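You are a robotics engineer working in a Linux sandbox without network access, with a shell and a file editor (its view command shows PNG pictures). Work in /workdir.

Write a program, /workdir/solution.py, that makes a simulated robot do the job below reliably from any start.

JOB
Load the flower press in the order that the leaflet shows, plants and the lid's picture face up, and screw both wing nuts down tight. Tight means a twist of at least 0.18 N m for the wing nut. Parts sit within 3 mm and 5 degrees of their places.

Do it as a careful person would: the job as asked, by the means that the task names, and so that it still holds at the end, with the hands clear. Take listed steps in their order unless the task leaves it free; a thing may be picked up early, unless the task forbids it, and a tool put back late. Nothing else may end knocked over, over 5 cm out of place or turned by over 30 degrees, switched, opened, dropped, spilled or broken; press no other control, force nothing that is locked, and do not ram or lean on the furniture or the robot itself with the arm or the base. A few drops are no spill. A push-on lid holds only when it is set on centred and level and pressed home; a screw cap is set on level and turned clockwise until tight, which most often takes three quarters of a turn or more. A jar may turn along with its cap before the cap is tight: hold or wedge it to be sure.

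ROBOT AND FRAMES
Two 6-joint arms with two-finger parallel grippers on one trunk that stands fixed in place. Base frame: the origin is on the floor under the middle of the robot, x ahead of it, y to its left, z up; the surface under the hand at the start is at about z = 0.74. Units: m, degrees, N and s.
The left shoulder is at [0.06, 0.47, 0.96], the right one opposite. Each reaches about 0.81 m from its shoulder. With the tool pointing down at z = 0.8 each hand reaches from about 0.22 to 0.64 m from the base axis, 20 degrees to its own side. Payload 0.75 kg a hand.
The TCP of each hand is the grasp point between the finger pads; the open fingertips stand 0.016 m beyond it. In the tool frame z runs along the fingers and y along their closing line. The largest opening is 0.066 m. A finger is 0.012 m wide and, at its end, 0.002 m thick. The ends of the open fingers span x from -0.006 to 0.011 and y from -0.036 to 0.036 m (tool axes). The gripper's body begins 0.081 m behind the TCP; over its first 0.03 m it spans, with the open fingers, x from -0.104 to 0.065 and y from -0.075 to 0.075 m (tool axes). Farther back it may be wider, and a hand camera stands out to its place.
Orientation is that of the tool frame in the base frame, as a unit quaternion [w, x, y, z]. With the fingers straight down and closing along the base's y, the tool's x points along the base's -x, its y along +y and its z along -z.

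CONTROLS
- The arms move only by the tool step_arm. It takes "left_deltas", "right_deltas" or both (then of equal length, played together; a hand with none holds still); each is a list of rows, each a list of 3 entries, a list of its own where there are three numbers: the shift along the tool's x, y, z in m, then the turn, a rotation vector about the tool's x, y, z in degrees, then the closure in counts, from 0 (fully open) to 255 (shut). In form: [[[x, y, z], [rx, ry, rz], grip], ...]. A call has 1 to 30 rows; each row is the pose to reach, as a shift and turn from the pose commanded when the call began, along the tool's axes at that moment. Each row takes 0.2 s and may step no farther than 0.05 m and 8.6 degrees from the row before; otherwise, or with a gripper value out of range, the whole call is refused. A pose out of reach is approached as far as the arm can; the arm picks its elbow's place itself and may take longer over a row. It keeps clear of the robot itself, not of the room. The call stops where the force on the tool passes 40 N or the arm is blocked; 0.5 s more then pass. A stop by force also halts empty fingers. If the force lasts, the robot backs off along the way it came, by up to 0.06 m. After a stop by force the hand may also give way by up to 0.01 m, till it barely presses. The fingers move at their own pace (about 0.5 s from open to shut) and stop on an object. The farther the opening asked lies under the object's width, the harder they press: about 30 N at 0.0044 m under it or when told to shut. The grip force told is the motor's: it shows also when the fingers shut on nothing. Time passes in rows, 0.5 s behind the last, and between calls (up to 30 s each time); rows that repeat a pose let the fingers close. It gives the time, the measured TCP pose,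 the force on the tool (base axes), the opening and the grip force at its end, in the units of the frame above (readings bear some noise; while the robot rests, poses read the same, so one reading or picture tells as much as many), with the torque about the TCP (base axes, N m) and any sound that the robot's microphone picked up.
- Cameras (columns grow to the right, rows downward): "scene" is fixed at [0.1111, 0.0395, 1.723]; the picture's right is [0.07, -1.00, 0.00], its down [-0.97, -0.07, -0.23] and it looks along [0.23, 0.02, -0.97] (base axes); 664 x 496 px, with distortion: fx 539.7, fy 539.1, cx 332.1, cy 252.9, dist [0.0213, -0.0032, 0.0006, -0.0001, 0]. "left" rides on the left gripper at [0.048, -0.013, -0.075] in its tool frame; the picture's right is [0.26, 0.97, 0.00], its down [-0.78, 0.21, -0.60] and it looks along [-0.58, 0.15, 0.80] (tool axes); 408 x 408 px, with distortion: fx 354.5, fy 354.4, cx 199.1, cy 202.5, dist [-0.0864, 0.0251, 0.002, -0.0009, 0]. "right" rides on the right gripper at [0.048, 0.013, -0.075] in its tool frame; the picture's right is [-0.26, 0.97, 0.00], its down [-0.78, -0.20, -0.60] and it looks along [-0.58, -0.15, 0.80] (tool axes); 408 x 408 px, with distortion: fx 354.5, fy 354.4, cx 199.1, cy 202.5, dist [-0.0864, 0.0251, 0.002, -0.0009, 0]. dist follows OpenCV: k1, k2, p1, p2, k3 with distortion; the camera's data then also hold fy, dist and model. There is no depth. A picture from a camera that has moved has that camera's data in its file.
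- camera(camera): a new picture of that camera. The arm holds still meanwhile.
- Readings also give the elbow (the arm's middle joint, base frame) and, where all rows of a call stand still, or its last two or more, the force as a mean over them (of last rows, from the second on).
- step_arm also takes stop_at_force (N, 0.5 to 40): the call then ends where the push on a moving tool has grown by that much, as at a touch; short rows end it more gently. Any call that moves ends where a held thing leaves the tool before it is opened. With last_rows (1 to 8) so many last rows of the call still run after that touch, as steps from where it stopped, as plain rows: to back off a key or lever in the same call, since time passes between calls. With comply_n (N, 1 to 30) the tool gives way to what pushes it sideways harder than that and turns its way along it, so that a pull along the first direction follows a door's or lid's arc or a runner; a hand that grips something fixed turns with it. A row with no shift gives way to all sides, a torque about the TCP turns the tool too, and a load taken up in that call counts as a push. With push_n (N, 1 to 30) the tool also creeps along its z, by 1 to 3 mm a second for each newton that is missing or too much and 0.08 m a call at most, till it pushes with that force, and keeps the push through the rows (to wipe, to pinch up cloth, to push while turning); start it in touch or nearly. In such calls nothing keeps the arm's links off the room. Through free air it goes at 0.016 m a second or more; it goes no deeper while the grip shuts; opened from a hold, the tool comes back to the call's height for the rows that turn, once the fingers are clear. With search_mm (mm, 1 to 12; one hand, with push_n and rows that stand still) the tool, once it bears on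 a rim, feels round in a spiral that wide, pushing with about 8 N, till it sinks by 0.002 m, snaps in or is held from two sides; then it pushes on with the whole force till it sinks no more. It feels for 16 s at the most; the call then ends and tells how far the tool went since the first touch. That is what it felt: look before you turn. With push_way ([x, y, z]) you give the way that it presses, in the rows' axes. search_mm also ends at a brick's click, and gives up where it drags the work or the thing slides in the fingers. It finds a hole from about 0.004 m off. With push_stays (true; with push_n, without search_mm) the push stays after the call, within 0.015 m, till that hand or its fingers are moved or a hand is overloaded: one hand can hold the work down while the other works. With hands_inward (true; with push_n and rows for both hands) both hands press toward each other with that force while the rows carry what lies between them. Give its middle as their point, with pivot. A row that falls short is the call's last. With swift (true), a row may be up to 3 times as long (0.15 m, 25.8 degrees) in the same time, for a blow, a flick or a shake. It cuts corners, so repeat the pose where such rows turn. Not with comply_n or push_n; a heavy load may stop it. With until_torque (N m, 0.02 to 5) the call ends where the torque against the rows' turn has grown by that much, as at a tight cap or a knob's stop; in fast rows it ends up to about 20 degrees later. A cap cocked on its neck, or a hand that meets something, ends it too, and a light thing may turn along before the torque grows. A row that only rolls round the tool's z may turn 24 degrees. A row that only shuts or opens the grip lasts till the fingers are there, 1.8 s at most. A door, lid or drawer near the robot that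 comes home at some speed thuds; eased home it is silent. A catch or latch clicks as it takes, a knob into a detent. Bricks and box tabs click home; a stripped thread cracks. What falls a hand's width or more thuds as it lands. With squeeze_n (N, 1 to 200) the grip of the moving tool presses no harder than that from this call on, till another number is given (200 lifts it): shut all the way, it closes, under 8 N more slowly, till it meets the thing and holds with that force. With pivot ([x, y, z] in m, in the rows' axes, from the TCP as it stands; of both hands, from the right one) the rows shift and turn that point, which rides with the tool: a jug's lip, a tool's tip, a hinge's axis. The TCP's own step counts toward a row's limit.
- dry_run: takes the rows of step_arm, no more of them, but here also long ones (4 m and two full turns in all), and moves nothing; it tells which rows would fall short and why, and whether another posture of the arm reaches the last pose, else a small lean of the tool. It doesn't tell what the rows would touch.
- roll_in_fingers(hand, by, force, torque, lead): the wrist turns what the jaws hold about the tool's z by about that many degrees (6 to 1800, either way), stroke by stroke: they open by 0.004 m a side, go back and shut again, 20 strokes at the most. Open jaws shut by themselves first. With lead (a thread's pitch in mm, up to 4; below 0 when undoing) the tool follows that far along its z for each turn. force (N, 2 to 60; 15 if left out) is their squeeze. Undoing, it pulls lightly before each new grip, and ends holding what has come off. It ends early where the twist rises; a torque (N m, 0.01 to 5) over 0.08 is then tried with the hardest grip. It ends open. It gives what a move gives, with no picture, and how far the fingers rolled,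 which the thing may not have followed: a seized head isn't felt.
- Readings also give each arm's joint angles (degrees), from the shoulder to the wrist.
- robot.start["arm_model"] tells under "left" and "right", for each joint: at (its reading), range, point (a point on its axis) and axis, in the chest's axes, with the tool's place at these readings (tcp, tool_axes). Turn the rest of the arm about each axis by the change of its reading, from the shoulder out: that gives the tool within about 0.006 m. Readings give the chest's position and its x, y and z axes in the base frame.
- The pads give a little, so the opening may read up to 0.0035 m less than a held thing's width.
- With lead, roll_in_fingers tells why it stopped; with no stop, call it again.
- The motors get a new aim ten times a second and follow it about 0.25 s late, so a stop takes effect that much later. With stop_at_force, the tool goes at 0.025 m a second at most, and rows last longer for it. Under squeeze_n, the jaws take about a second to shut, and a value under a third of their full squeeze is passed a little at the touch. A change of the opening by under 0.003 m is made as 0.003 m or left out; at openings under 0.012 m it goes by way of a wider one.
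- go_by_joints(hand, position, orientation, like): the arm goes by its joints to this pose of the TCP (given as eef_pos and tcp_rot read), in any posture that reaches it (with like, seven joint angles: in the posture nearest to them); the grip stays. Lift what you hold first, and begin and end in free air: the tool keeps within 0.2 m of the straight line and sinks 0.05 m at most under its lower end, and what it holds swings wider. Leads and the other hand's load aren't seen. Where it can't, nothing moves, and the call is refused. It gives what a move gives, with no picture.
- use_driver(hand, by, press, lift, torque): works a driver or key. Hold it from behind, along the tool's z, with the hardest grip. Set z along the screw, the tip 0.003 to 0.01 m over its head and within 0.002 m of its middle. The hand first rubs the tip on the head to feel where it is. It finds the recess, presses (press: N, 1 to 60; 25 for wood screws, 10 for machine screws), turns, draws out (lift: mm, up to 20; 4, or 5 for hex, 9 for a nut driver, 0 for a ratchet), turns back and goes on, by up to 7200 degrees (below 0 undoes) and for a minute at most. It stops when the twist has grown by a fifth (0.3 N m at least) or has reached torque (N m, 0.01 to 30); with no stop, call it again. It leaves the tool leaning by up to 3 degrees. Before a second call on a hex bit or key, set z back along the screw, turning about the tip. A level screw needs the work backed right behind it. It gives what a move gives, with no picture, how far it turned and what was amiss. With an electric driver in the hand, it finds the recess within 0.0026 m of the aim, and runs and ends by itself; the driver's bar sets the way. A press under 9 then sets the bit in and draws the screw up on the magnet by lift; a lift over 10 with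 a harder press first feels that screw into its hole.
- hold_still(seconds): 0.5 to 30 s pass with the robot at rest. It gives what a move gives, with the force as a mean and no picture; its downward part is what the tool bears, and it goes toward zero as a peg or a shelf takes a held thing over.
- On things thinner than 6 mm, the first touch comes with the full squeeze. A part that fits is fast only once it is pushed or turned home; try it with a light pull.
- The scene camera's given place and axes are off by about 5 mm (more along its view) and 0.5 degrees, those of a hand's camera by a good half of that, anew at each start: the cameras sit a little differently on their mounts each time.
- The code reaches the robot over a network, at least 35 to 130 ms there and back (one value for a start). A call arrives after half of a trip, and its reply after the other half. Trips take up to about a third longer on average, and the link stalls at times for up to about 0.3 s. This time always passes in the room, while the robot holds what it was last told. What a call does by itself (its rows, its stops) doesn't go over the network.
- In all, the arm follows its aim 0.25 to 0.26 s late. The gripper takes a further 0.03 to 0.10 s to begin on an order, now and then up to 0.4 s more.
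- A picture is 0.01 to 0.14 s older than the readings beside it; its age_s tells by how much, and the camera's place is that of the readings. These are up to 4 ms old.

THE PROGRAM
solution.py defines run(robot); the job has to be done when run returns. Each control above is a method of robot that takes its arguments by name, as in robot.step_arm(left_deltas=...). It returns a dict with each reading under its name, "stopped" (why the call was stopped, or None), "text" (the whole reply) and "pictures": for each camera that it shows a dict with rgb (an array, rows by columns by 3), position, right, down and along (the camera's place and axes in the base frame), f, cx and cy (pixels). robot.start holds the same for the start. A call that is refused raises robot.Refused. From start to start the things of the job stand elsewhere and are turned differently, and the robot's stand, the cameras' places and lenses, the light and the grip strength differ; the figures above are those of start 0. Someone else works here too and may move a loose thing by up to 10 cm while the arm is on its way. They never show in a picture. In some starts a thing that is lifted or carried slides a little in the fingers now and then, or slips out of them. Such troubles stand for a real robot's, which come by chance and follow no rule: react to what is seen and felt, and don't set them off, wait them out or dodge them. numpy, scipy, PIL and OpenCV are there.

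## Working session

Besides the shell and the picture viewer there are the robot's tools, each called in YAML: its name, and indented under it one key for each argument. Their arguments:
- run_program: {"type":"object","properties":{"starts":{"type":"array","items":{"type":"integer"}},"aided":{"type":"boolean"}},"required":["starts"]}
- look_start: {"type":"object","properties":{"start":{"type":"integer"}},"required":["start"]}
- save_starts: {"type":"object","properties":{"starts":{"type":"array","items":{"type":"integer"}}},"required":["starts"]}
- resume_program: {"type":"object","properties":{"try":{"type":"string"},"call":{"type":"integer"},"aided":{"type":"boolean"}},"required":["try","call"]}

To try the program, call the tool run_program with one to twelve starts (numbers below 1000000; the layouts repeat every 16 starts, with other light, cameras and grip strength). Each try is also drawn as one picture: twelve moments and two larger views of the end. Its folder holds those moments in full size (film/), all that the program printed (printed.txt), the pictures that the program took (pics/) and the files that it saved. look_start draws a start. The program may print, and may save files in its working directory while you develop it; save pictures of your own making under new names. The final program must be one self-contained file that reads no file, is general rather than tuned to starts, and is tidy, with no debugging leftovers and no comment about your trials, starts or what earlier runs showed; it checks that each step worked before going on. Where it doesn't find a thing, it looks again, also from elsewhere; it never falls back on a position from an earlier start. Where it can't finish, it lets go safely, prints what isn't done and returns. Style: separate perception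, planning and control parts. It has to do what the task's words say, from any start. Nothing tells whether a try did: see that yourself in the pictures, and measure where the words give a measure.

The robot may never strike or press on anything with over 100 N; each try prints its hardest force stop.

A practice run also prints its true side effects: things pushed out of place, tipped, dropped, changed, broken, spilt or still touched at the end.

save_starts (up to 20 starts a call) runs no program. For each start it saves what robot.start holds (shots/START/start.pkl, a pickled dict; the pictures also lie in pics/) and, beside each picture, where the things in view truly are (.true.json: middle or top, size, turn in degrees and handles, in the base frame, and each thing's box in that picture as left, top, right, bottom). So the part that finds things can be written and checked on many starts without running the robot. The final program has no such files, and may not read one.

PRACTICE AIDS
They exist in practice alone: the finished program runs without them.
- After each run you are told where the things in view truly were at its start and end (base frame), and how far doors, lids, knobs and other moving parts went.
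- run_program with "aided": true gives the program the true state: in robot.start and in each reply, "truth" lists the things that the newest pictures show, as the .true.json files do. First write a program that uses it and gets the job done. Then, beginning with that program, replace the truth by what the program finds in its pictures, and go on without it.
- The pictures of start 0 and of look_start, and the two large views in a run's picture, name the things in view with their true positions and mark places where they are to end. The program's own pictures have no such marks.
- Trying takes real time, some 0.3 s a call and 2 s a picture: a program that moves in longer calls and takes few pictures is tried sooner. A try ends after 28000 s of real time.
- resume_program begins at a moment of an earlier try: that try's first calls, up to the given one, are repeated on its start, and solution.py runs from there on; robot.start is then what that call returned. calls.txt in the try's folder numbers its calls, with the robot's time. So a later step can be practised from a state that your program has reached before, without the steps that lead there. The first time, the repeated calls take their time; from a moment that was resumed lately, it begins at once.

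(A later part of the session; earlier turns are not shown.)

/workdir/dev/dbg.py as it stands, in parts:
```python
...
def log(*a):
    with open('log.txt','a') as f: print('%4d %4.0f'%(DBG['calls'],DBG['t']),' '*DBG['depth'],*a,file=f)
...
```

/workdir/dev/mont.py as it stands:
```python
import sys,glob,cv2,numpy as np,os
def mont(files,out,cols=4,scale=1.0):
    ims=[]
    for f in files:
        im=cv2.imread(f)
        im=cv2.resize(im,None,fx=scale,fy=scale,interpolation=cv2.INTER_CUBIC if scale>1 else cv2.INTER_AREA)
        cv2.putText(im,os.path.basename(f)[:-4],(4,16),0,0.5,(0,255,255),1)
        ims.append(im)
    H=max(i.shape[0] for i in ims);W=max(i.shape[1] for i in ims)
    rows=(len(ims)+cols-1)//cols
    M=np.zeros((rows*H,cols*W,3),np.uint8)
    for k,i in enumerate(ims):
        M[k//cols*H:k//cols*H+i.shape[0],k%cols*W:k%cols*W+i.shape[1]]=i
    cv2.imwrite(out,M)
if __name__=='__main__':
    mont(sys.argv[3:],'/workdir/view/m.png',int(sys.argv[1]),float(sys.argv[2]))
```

run_program:
  starts: [20,18,24,17]
  aided: true

```text
start 20: the program ran to its end; ended at 1591 s after 596 calls; force stops 0; side effects: none; picture: runs/040_start20/film.png
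truly, at the start (base frame, m): flower press base middle [0.555, 0.055, 0.769], turned -90.0 degrees; corrugated card middle [0.38, 0.17, 0.757], turned -89.0 degrees; pansy blotter middle [0.38, -0.06, 0.756], turned -91.0 degrees; corrugated card middle [0.468, 0.17, 0.757], turned -91.0 degrees; fern blotter middle [0.468, -0.06, 0.756], turned -89.0 degrees; corrugated card middle [0.64, 0.17, 0.757], turned -88.0 degrees; flower press lid middle [0.429, -0.068, 0.763], turned 93.0 degrees; wing nut middle [0.563, 0.256, 0.753], turned 86.0 degrees; wing nut middle [0.537, -0.142, 0.753], turned 125.0 degrees; flower press board middle [0.505, 0.055, 0.747], turned -90.0 degrees
truly, at the end (base frame, m): flower press base middle [0.558, 0.053, 0.769], turned -89.0 degrees; corrugated card middle [0.557, 0.051, 0.766], turned -89.0 degrees; pansy blotter middle [0.559, 0.052, 0.763], turned -88.0 degrees; corrugated card middle [0.557, 0.051, 0.76], turned -88.0 degrees; fern blotter middle [0.559, 0.052, 0.769], turned -89.0 degrees; corrugated card middle [0.64, 0.17, 0.757], turned -88.0 degrees; flower press lid middle [0.469, 0.173, 0.761], turned 90.0 degrees; wing nut middle [0.563, 0.256, 0.753], turned 86.0 degrees; wing nut middle [0.537, -0.142, 0.753], turned 125.0 degrees
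Trying again, as the lid is not where it was
Trying again, as the lid is not where it was
Trying again, as the lid is not where it was
Trying again, as the lid is not where it was
Trying again, as the lid is not where it was
Trying again, as the card is out of reach
Trying again, as the card is out of reach
Trying again, as the card is out of reach
Trying again, as the card is out of reach
Trying again, as the card is out of reach
Trying again, as the card is out of reach
Not done: put on the card; put on the lid; tighten the left wing nut; tighten the right wing nut; put the press back in its place.
calls 596 robot s 1591 real s 1479 cpu 446

start 18: the program ran to its end; ended at 2814 s after 1194 calls; force stops 0; side effects: none; picture: runs/040_start18/film.png
truly, at the start (base frame, m): flower press base middle [0.505, 0.055, 0.769], turned -90.0 degrees; corrugated card middle [0.33, 0.17, 0.757], turned -89.0 degrees; pansy blotter middle [0.33, -0.06, 0.756], turned -91.0 degrees; corrugated card middle [0.418, 0.17, 0.757], turned -91.0 degrees; fern blotter middle [0.418, -0.06, 0.756], turned -89.0 degrees; corrugated card middle [0.59, 0.17, 0.757], turned -89.0 degrees; flower press lid middle [0.59, -0.06, 0.761], turned -91.0 degrees; wing nut middle [0.421, 0.308, 0.747], turned 55.0 degrees; wing nut middle [0.478, -0.185, 0.747], turned -142.0 degrees; flower press board middle [0.455, 0.055, 0.747], turned -90.0 degrees
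truly, at the end (base frame, m): flower press base middle [0.401, -0.044, 0.778], turned -63.0 degrees; corrugated card middle [0.402, -0.044, 0.775], turned -63.0 degrees; pansy blotter middle [0.402, -0.044, 0.772], turned -63.0 degrees; corrugated card middle [0.402, -0.044, 0.769], turned -63.0 degrees; fern blotter middle [0.4, -0.044, 0.778], turned -63.0 degrees; corrugated card middle [0.401, -0.045, 0.781], turned -63.0 degrees; flower press lid middle [0.4, -0.045, 0.789], turned -63.0 degrees; wing nut middle [0.363, 0.024, 0.801], turned 106.0 degrees; wing nut middle [0.431, -0.111, 0.814], turned -154.0 degrees
Trying again, as the lid is not where it was
Trying again, as the lid is not where it was
Trying again, as the lid is not where it was
Trying again, as the lid is not where it was
Trying again, as the lid is not where it was
Trying again, as a wing nut has turned in the fingers
Trying again, as a wing nut has turned in the fingers
Trying again, as the right arm was stopped in row 24 (right hand): the held thing left the tool; the commanded pose is now the measured one
Trying again, as the right arm cannot reach
While letting go: the right arm was stopped in row 18 (right hand): the held thing left the tool; the commanded pose is now the measured one
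Trying again, as the press is not to be seen
Trying again, as the press is not to be seen
Trying again, as the press is not to be seen
Trying again, as the press is not to be seen
Trying again, as the press is not to be seen
Not done: tighten the right wing nut; put the press back in its place.
calls 1194 robot s 2814 real s 3159 cpu 471

start 24: the program ran to its end; ended at 2405 s after 1029 calls; force stops 0; side effects: none; picture: runs/040_start24/film.png
truly, at the start (base frame, m): flower press base middle [0.501, 0.112, 0.769], turned -90.0 degrees; corrugated card middle [0.327, 0.229, 0.757], turned -89.0 degrees; pansy blotter middle [0.325, -0.002, 0.765], turned -91.0 degrees; corrugated card middle [0.415, 0.228, 0.757], turned -92.0 degrees; fern blotter middle [0.414, -0.003, 0.765], turned -89.0 degrees; corrugated card middle [0.587, 0.227, 0.757], turned -89.0 degrees; flower press lid middle [0.372, -0.108, 0.756], turned 29.0 degrees; wing nut middle [0.473, 0.252, 0.753], turned 78.0 degrees; wing nut middle [0.509, -0.127, 0.747], turned -146.0 degrees; flower press board middle [0.451, 0.113, 0.747], turned -90.0 degrees
truly, at the end (base frame, m): flower press base middle [0.501, 0.11, 0.769], turned -90.0 degrees; corrugated card middle [0.502, 0.11, 0.766], turned -90.0 degrees; pansy blotter middle [0.502, 0.11, 0.763], turned -90.0 degrees; corrugated card middle [0.501, 0.11, 0.76], turned -90.0 degrees; fern blotter middle [0.502, 0.111, 0.769], turned -90.0 degrees; corrugated card middle [0.502, 0.111, 0.772], turned -90.0 degrees; flower press lid middle [0.502, 0.111, 0.78], turned 90.0 degrees; wing nut middle [0.501, 0.186, 0.796], turned -159.0 degrees; wing nut middle [0.501, 0.034, 0.796], turned 116.0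 degrees
Trying again, as the lid is not where it was
Trying again, as the left hand does not hold what it should
Trying again, as the base is not where it was
The press is loaded and both wing nuts are tight.
calls 1029 robot s 2405 real s 3864 cpu 381

start 17: the program ran to its end; ended at 2393 s after 1053 calls; force stops 1, the hardest at 40 N; side effects: none; picture: runs/040_start17/film.png
truly, at the start (base frame, m): flower press base middle [0.505, 0.155, 0.769], turned -90.0 degrees; corrugated card middle [0.33, 0.27, 0.757], turned -89.0 degrees; pansy blotter middle [0.33, 0.04, 0.756], turned -91.0 degrees; corrugated card middle [0.418, 0.27, 0.757], turned -91.0 degrees; fern blotter middle [0.418, 0.04, 0.756], turned -89.0 degrees; corrugated card middle [0.59, 0.27, 0.757], turned -89.0 degrees; flower press lid middle [0.59, 0.04, 0.761], turned -91.0 degrees; wing nut middle [0.429, 0.397, 0.747], turned -40.0 degrees; wing nut middle [0.495, 0.001, 0.753], turned -77.0 degrees; flower press board middle [0.455, 0.155, 0.747], turned -90.0 degrees
truly, at the end (base frame, m): flower press base middle [0.482, 0.186, 0.769], turned -146.0 degrees; corrugated card middle [0.482, 0.185, 0.766], turned -146.0 degrees; pansy blotter middle [0.482, 0.185, 0.763], turned -146.0 degrees; corrugated card middle [0.482, 0.185, 0.76], turned -146.0 degrees; corrugated card middle [0.482, 0.185, 0.772], turned -146.0 degrees; flower press lid middle [0.481, 0.186, 0.78], turned -146.0 degrees; wing nut middle [0.545, 0.228, 0.796], turned -124.0 degrees; wing nut middle [0.419, 0.143, 0.801], turned 71.0 degrees
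Trying again, as the nut is not where it was
Trying again, as the nut binds before it is down
Trying again, as the nut binds before it is down
Trying again, as the left arm was stopped in row 3 (left hand): the held thing left the tool; the commanded pose is now the measured one
Trying again, as the base is not where it was
While letting go: the left arm was stopped in row 11 (left hand): the force on the tool passed its limit at 40 N (the readings are from after the stop); the commanded pose is now the measured one
Trying again, as the press is not to be seen
Trying again, as the press is not to be seen
Trying again, as the press is not to be seen
Trying again, as the press is not to be seen
Trying again, as the press is not to be seen
Not done: tighten the right wing nut; put the press back in its place.
calls 1053 robot s 2393 real s 3173 cpu 377
```

```bash
cd /workdir; cat > dev/lg.sh <<'EOF'
#!/bin/bash
# lg.sh TRY FROM TO [all]
if [ -n "$4" ]; then P="XXXX"; else P=" pic \|  aim \|STROKE\|-> False$\| twist "; fi
grep -v "$P" /workdir/runs/$1/log.txt | awk -v a=$2 -v b=$3 '$1>=a && $1<=b' | cut -c1-${W:-165}
EOF
chmod +x dev/lg.sh; dev/lg.sh 040_start20 0 440 | grep -v "      vs"
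```

```text
   0    0  SURVEY
  23   65    FIND_PRESS 
  23   65    -> True
  23   65  => base@[558  53 758] t0 lid@[432 -70 767] t0 card@[382 167 759] t0 card@[470 168 759] t0 card@[642 168 759] t0 pansy@[382 -62 757] t0 nut@[555 256 754] t
  23   65    vs lid[ 3 -2 -2] y0 t0/0 card[ 2 -3  0] y0 t0/0 card[ 2 -2  0] y-0 t0/0 card[ 2 -2  0] y-0 t0/0 pansy[ 2 -2  0] y0 t0/1 nut[ 2 -1  0] y-2 t97/96 nut[ 3 
  23   65  LOAD grip(left w56 lean32 x-30 c3.6)->[558  53 762] t0 lean32 card@[470 168 759] t0
  23   65    TAKE card@[470 168 759] t0 grip(left w56 lean32 x-30 c3.6)->[558  53 762] t0 lean32
  38  112    HOLD_OVER_BOLTS card@[470 168 803] t1 grip(left w56 lean32 x-30 c3.6)->[558  53 762] t0 lean32 [ 0. -0. 38.] 
  54  151      miss [-0.7  0.1 -0.1 -0.8  0.2 -0.5] 1.07
  57  153    AT [-0.1  0.1 -3.5 -0.1  0.2 -4. ] True
  62  161    SEAT card@[557  52 762] t0
  62  161    -> True
  62  161  PUT_ASIDE lid@[431 -70 768] t0
  62  161    TAKE lid@[431 -70 768] t0 grip(left w56 lean24 x-15 c5.3)->[470 168 767] t0 lean24
  77  194      _SEARCH lid@[429 -70 805] t1 [429.4 -69.5 805.8] 
  77  194      !! the lid is not where it was
  77  194    !! the lid is not where it was
  77  194  PRINT Trying again, as the lid is not where it was
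  77  194  RECOVER
  86  210  SURVEY
 108  271    FIND_PRESS 
 108  271    -> True
 108  271  => base@[557  53 758] t0 lid@[431 -68 767] t0 card@[642 168 759] t0 card@[382 168 759] t0 pansy@[382 -62 757] t0 nut@[555 255 753] t90 nut@[ 532 -149  758
 108  271    vs lid[ 0  0 -2] y0 t0/0 card[0 0 0] y-0 t0/0 card[0 0 0] y0 t0/0 pansy[0 0 0] y-0 t0/0 nut[0 0 0] y1 t90/96 nut[0 0 0] y1 t118/118
 108  271  PUT_ASIDE lid@[431 -68 767] t0
 108  271    TAKE lid@[431 -68 767] t0 grip(left w56 lean24 x-15 c6.3)->[470 168 767] t0 lean24
 125  324      _SEARCH lid@[429 -69 802] t3 [428.7 -67.9 802.5] 
 125  324      !! the lid is not where it was
 125  324    !! the lid is not where it was
 125  324  PRINT Trying again, as the lid is not where it was
 125  324  RECOVER
 134  341  SURVEY
 156  404    FIND_PRESS 
 156  404    -> True
 156  404  => base@[557  53 758] t0 lid@[435 -69 766] t7 card@[382 168 759] t0 card@[642 168 759] t0 fern@[474 -62 760] t7 nut@[ 532 -148  758] t119 nut@[555 256 753
 156  404    vs lid[0 0 0] y0 t7/8 card[0 0 0] y0 t0/0 card[0 0 0] y-0 t0/0 fern[0 0 1] y-0 t7/8 nut[0 0 0] y-2 t119/118 nut[0 1 0] y-1 t94/96
 156  404  PUT_ASIDE lid@[435 -69 766] t7
 156  404    TAKE lid@[435 -69 766] t7 grip(left w56 lean24 x0 c6.2)->[470 168 767] t0 lean24
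 171  453      _SEARCH lid@[435 -69 802] t8 [434.3 -68.9 803. ] 
 171  453      !! the lid is not where it was
 171  453    !! the lid is not where it was
 171  453  PRINT Trying again, as the lid is not where it was
 171  453  RECOVER
 180  469  SURVEY
 202  530    FIND_PRESS 
 202  530    -> True
 202  530  => base@[556  53 758] t0 lid@[437 -68 766] t7 card@[382 168 759] t0 card@[642 168 759] t0 nut@[555 255 753] t92 nut@[ 532 -148  757] t118
 202  530    vs lid[-1  0 -1] y0 t7/8 card[0 0 0] y0 t0/0 card[0 0 0] y-0 t0/0 nut[0 0 0] y-0 t92/96 nut[ 0  0 -1] y-1 t118/118
 202  530  PUT_ASIDE lid@[437 -68 766] t7
 202  530    TAKE lid@[437 -68 766] t7 grip(left w56 lean24 x0 c5.2)->[470 168 767] t0 lean24
 219  580      _SEARCH lid@[437 -65 798] t8 [436.1 -64.9 798.2] 
 219  580      !! the lid is not where it was
 219  580    !! the lid is not where it was
 219  580  PRINT Trying again, as the lid is not where it was
 219  580  RECOVER
 228  597  SURVEY
 250  656    FIND_PRESS 
 250  656    -> True
 250  656  => base@[557  53 758] t0 lid@[439 -70 766] t10 card@[382 168 759] t0 card@[642 168 759] t0 fern@[476 -63 761] t10 pansy@[392 -55 760] t25 nut@[555 256 753
 250  656    vs lid[0 0 0] y0 t10/10 card[0 0 0] y0 t0/0 card[0 0 0] y-0 t0/0 fern[0 0 0] y-0 t10/10 pansy[0 0 1] y-0 t25/26 nut[ 0  1 -1] y-2 t94/96 nut[ 0  0 -1] y
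 250  656  PUT_ASIDE lid@[439 -70 766] t10
 250  656    TAKE lid@[439 -70 766] t10 grip(left w56 lean24 x0 c9.1)->[470 168 767] t0 lean24
 264  706      _SEARCH lid@[437 -72 804] t10 [437.  -71.8 806.1] 
 264  706      !! the lid is not where it was
 264  706    !! the lid is not where it was
 264  706  PRINT Trying again, as the lid is not where it was
 264  706  RECOVER
 273  722  SURVEY
 295  784    FIND_PRESS 
 295  784    -> True
 295  784  => base@[557  53 758] t0 lid@[440 -70 765] t11 card@[382 168 759] t0 card@[642 168 759] t0 fern@[476 -62 762] t11 nut@[ 532 -149  757] t119 nut@[555 255 7
 295  784    vs lid[ 1 -1  0] y-0 t11/12 card[0 0 0] y0 t0/0 card[0 0 0] y-0 t0/0 fern[0 0 1] y0 t11/12 nut[ 0  0 -1] y0 t119/118 nut[-1  0  1] y-1 t98/96
 295  784  PUT_ASIDE lid@[440 -70 765] t11
 295  784    TAKE lid@[440 -70 765] t11 grip(left w56 lean24 x0 c6.1)->[470 168 767] t0 lean24
 312  833    SET_DOWN lid@[440 -75 802] t11 grip(left w56 lean24 x0 c6.1)->[470 168 767] t0 lean24
 319  846  SURVEY
 340  904    FIND_PRESS 
 340  904    -> True
 340  904  => base@[557  53 758] t0 lid@[471 171 767] t0 card@[642 168 759] t0 card@[382 168 759] t0 fern@[477 -63 757] t0 pansy@[385 -53 757] t0 nut@[555 255 755] t
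 340  904    vs lid[0 0 0] y0 t0/0 card[0 0 0] y-0 t0/0 card[0 0 0] y0 t0/0 fern[0 0 0] y0 t0/0 pansy[0 0 0] y0 t0/0 nut[0 0 0] y-1 t98/96 nut[0 0 0] y2 t117/118
 340  904  LOAD grip(left w56 lean32 x-15 c3.5)->[557  53 764] t0 lean32 pansy@[385 -53 757] t0
 340  904    TAKE pansy@[385 -53 757] t0 grip(left w56 lean32 x-15 c3.5)->[557  53 764] t0 lean32
 357  947    HOLD_OVER_BOLTS pansy@[386 -53 800] t0 grip(left w56 lean32 x-15 c3.5)->[557  53 764] t0 lean32 [ 0.  0. 36.] 
 368  969      miss [-0.1  0.2 -0.6 -0.   0.2 -0.7] 0.50
 371  972    AT [ 0.6 -0.2 -3.6  0.6  0.3 -3.7] True
 376  978    SEAT pansy@[558  51 764] t0
 376  978    -> True
 376  978  LOAD grip(left w56 lean32 x-15 c3.6)->[557  52 768] t0 lean32 card@[382 168 759] t0
 376  978    TAKE card@[382 168 759] t0 grip(left w56 lean32 x-15 c3.6)->[557  52 768] t0 lean32
 393 1011    HOLD_OVER_BOLTS card@[382 169 805] t0 grip(left w56 lean32 x-15 c3.6)->[557  52 768] t0 lean32 [ 0.  0. 38.] 
 403 1033      miss [ 0.6  0.2 -0.3 -0.  -0.1 -1. ] 0.89
 406 1036    AT [ 0.5  1.2 -2.8  0.5  0.8 -3.5] True
 411 1043    SEAT card@[559  51 768] t0
 411 1043    -> True
 411 1043  LOAD grip(left w56 lean32 x-30 c3.9)->[559  52 770] t0 lean32 fern@[477 -63 757] t0
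 411 1043    TAKE fern@[477 -63 757] t0 grip(left w56 lean32 x-30 c3.9)->[559  52 770] t0 lean32
 430 1079    HOLD_OVER_BOLTS fern@[477 -64 803] t0 grip(left w56 lean32 x-30 c3.9)->[559  52 770] t0 lean32 [ 0.  0. 36.] 
```

```bash
cd /workdir; dev/lg.sh 040_start20 62 77 a; dev/lg.sh 040_start20 108 125 a;  dev/lg.sh 040_start20 440 500 | grep -v "      vs" | head -20; python3 dev/mont.py 3 1 runs/040_start20/v007[2-7]*.jpg runs/040_start20/v012[0-5]*.jpg
```

```text
  62  161    pic right 0.93 520 | base 83/84 card 45/45 card 116/142 card 129/130 nut 19/21
  62  161    pic left 0.80 279 | base 68/68 card 67/91 nut 62/84
  62  161      vs card[0 0 0] y-1 t0/0 base[0 0 0] y-0 t0/0
  62  161    SEAT card@[557  52 762] t0
  62  161    -> True
  62  161  PUT_ASIDE lid@[431 -70 768] t0
  62  161    TAKE lid@[431 -70 768] t0 grip(left w56 lean24 x-15 c5.3)->[470 168 767] t0 lean24
  68  184      pic left 0.67 87 | lid 65/84
  68  184      pic scene 0.94 643 | base 29/29 lid 79/84 card 36/36 card 108/108 pansy 80/80 nut 100/102 nut 100/103
  68  184        vs lid[ 0 -1 -1] y-0 t0/0
  70  186      pic left 0.64 93 | lid 65/98 pansy 16/16
  70  186        vs lid[ 0 -1 -1] y0 t0/0
  73  190      pic left 0.53 75 | lid 55/101 pansy 14/18
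  75  191      pic left 0.52 59 | lid 53/93
  77  194      pic left 0.46 45 | lid 40/92
  77  194      _SEARCH lid@[429 -70 805] t1 [429.4 -69.5 805.8] 
  77  194      -> False
  77  194        vs lid[ 1 -2 -1] y-0 t1/1
  77  194      !! the lid is not where it was
  77  194    !! the lid is not where it was
  77  194  PRINT Trying again, as the lid is not where it was
  77  194  RECOVER
 108  271    FIND_PRESS 
 108  271      pic cand base@[557  53 758] t0 share 0.92
 108  271    -> True
 108  271    pic cand lid@[431 -68 768] t1 share 0.93
 108  271    pic cand card@[642 168 759] t1 share 0.97
 108  271    pic cand card@[382 168 759] t0 share 0.93
 108  271    pic cand pansy@[382 -62 757] t1 share 0.99
 108  271  => base@[557  53 758] t0 lid@[431 -68 767] t0 card@[642 168 759] t0 card@[382 168 759] t0 pansy@[382 -62 757] t0 nut@[555 255 753] t90 nut@[ 532 -149  758
 108  271    vs lid[ 0  0 -2] y0 t0/0 card[0 0 0] y-0 t0/0 card[0 0 0] y0 t0/0 pansy[0 0 0] y-0 t0/0 nut[0 0 0] y1 t90/96 nut[0 0 0] y1 t118/118
 108  271  PUT_ASIDE lid@[431 -68 767] t0
 108  271    TAKE lid@[431 -68 767] t0 grip(left w56 lean24 x-15 c6.3)->[470 168 767] t0 lean24
 113  310      pic left 0.78 120 | lid 75/83 pansy 20/20
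 113  310      pic scene 0.92 625 | base 30/30 lid 60/79 card 110/110 card 34/34 pansy 79/79 nut 101/102 nut 99/103
 113  310        vs lid[ 1 -2 -2] y0 t0/0
 115  312      pic left 0.56 77 | lid 50/94 pansy 16/16
 115  312        vs lid[ 1 -2 -2] y0 t0/0
 121  319      pic left 0.52 72 | lid 59/101 pansy 11/16
 123  321      pic left FAILED
 125  324      pic left 0.48 47 | lid 43/93
 125  324      _SEARCH lid@[429 -69 802] t3 [428.7 -67.9 802.5] 
 125  324      -> False
 125  324        vs lid[ 0 -5 -2] y-0 t3/1
 125  324      !! the lid is not where it was
 125  324    !! the lid is not where it was
 125  324  PRINT Trying again, as the lid is not where it was
 125  324  RECOVER
 442 1108      miss [-0.1 -0.   0.1 -0.1  0.  -0. ] 0.16
 445 1110    AT [ 1.4  0.3 -3.6  1.4  0.2 -3.5] True
 450 1117    SEAT fern@[561  50 770] t0
 450 1117    -> True
 450 1117  PUT_ASIDE card@[642 168 759] t0 50.0
 450 1117  PRINT Trying again, as the card is out of reach
 450 1117  RECOVER
 456 1134  SURVEY
 480 1208    FIND_PRESS 
 480 1208    -> True
 480 1208  => base@[560  51 758] t0 lid@[471 171 767] t0 card@[642 168 759] t0 nut@[ 532 -148  758] t119 nut@[555 255 754] t98
 480 1208    vs lid[0 0 0] y0 t0/0 card[0 0 0] y-0 t0/0 nut[0 0 0] y-1 t119/118 nut[0 1 0] y-0 t98/96
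 480 1208  PUT_ASIDE card@[642 168 759] t0 50.0
 480 1208  PRINT Trying again, as the card is out of reach
 480 1208  RECOVER
 486 1240  SURVEY
```

View /workdir/view/m.png

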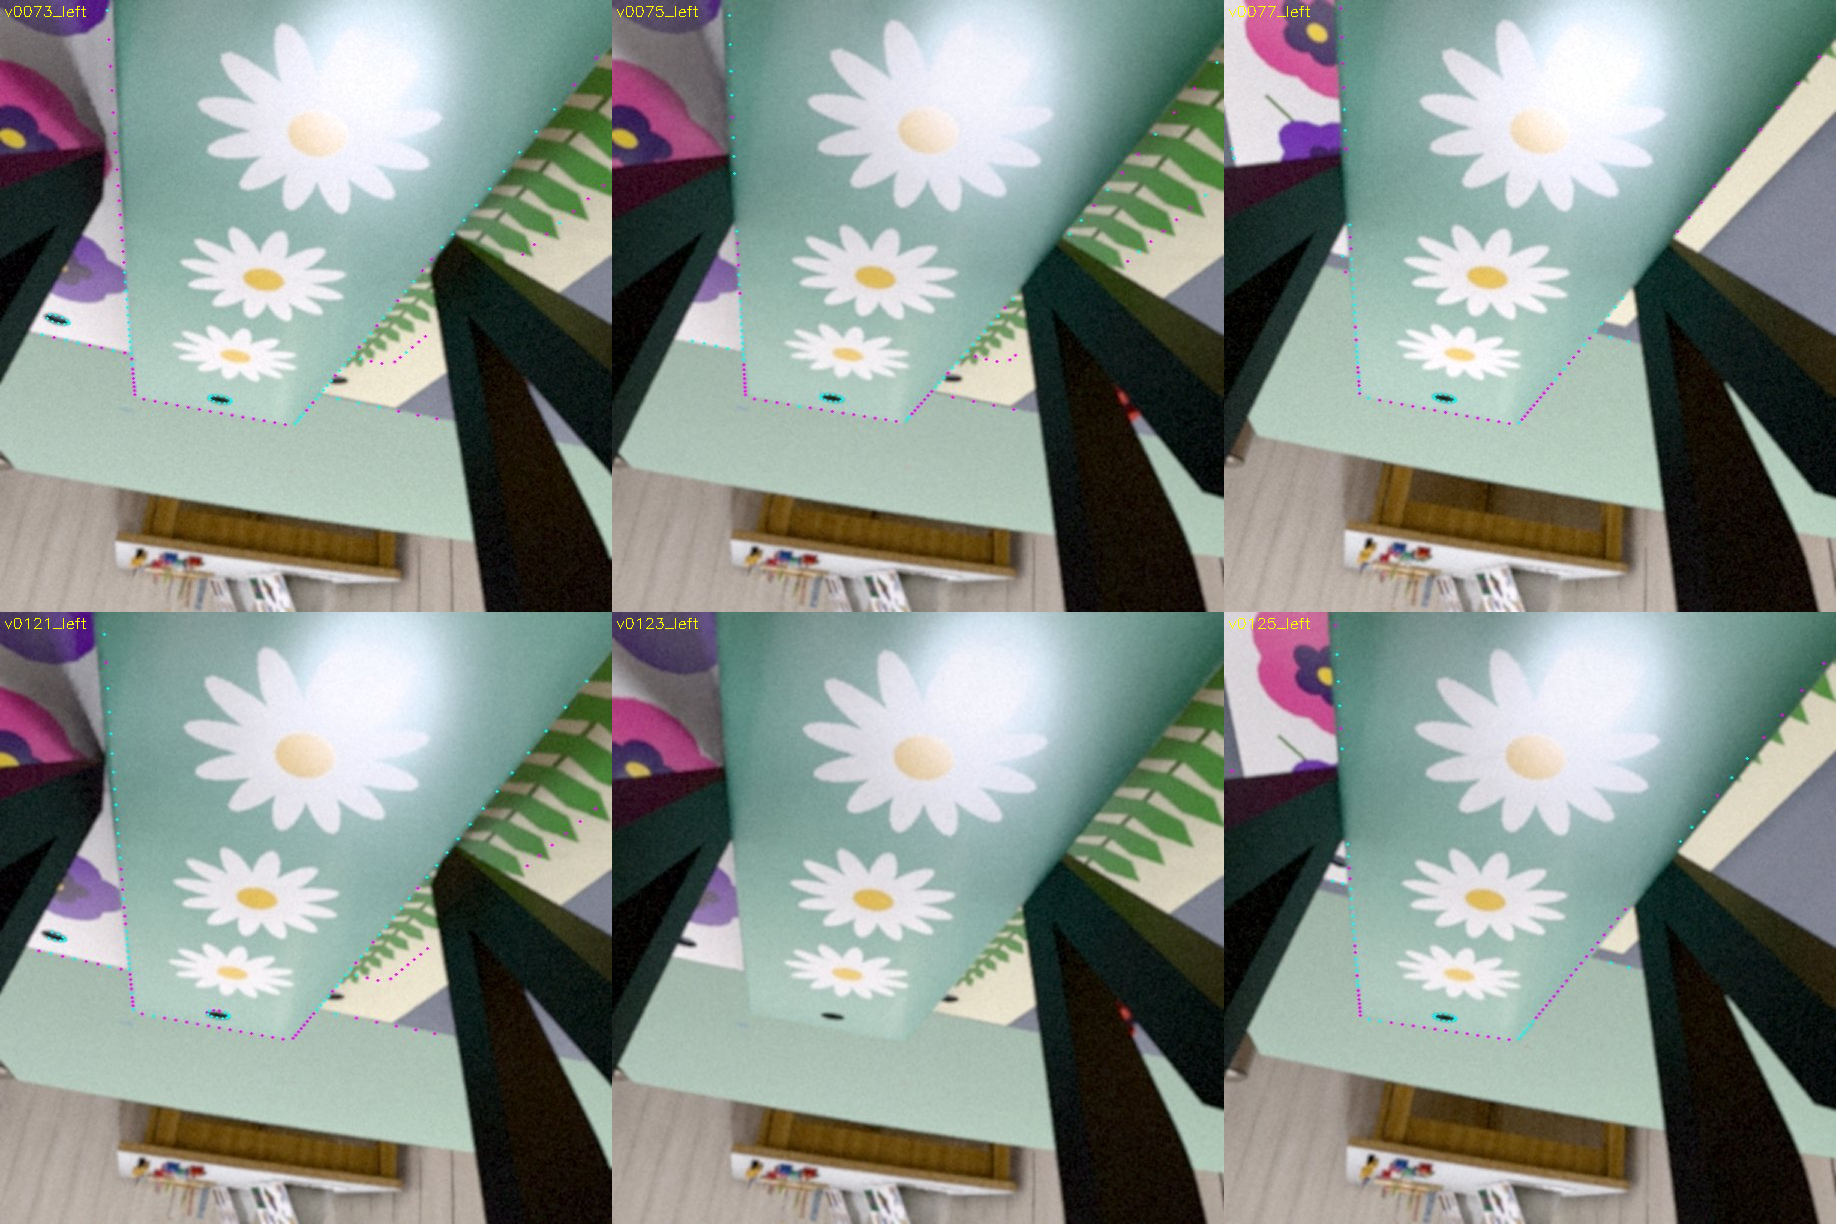

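```bash
cd /workdir; ls; ls runs | tail -20; cat dev/lg.sh; wc -l src/*
```

```text
dev
pics
runs
shots
solution.py
src
src_033
start0
view
033_start1
033_start2
033_start4
033_start5
033_start6
033_start8
034_start2
034_start4
035_start4
036_start4
037_start2
037_start4
038_start1
038_start2
038_start4
039_start2
040_start17
040_start18
040_start20
040_start24
#!/bin/bash
# lg.sh TRY FROM TO [all]
if [ -n "$4" ]; then P="XXXX"; else P=" pic \|  aim \|STROKE\|-> False$\| twist "; fi
grep -v "$P" /workdir/runs/$1/log.txt | awk -v a=$2 -v b=$3 '$1>=a && $1<=b' | cut -c1-${W:-165}
   210 src/00_head.py
   268 src/10_shapes.py
   367 src/20_belief.py
   202 src/30_find.py
   305 src/40_scene.py
   138 src/50_plan.py
   111 src/55_plan_plates.py
   237 src/57_plan_nuts.py
   206 src/70_control.py
   214 src/80_skills.py
   263 src/90_job.py
  2521 total
```

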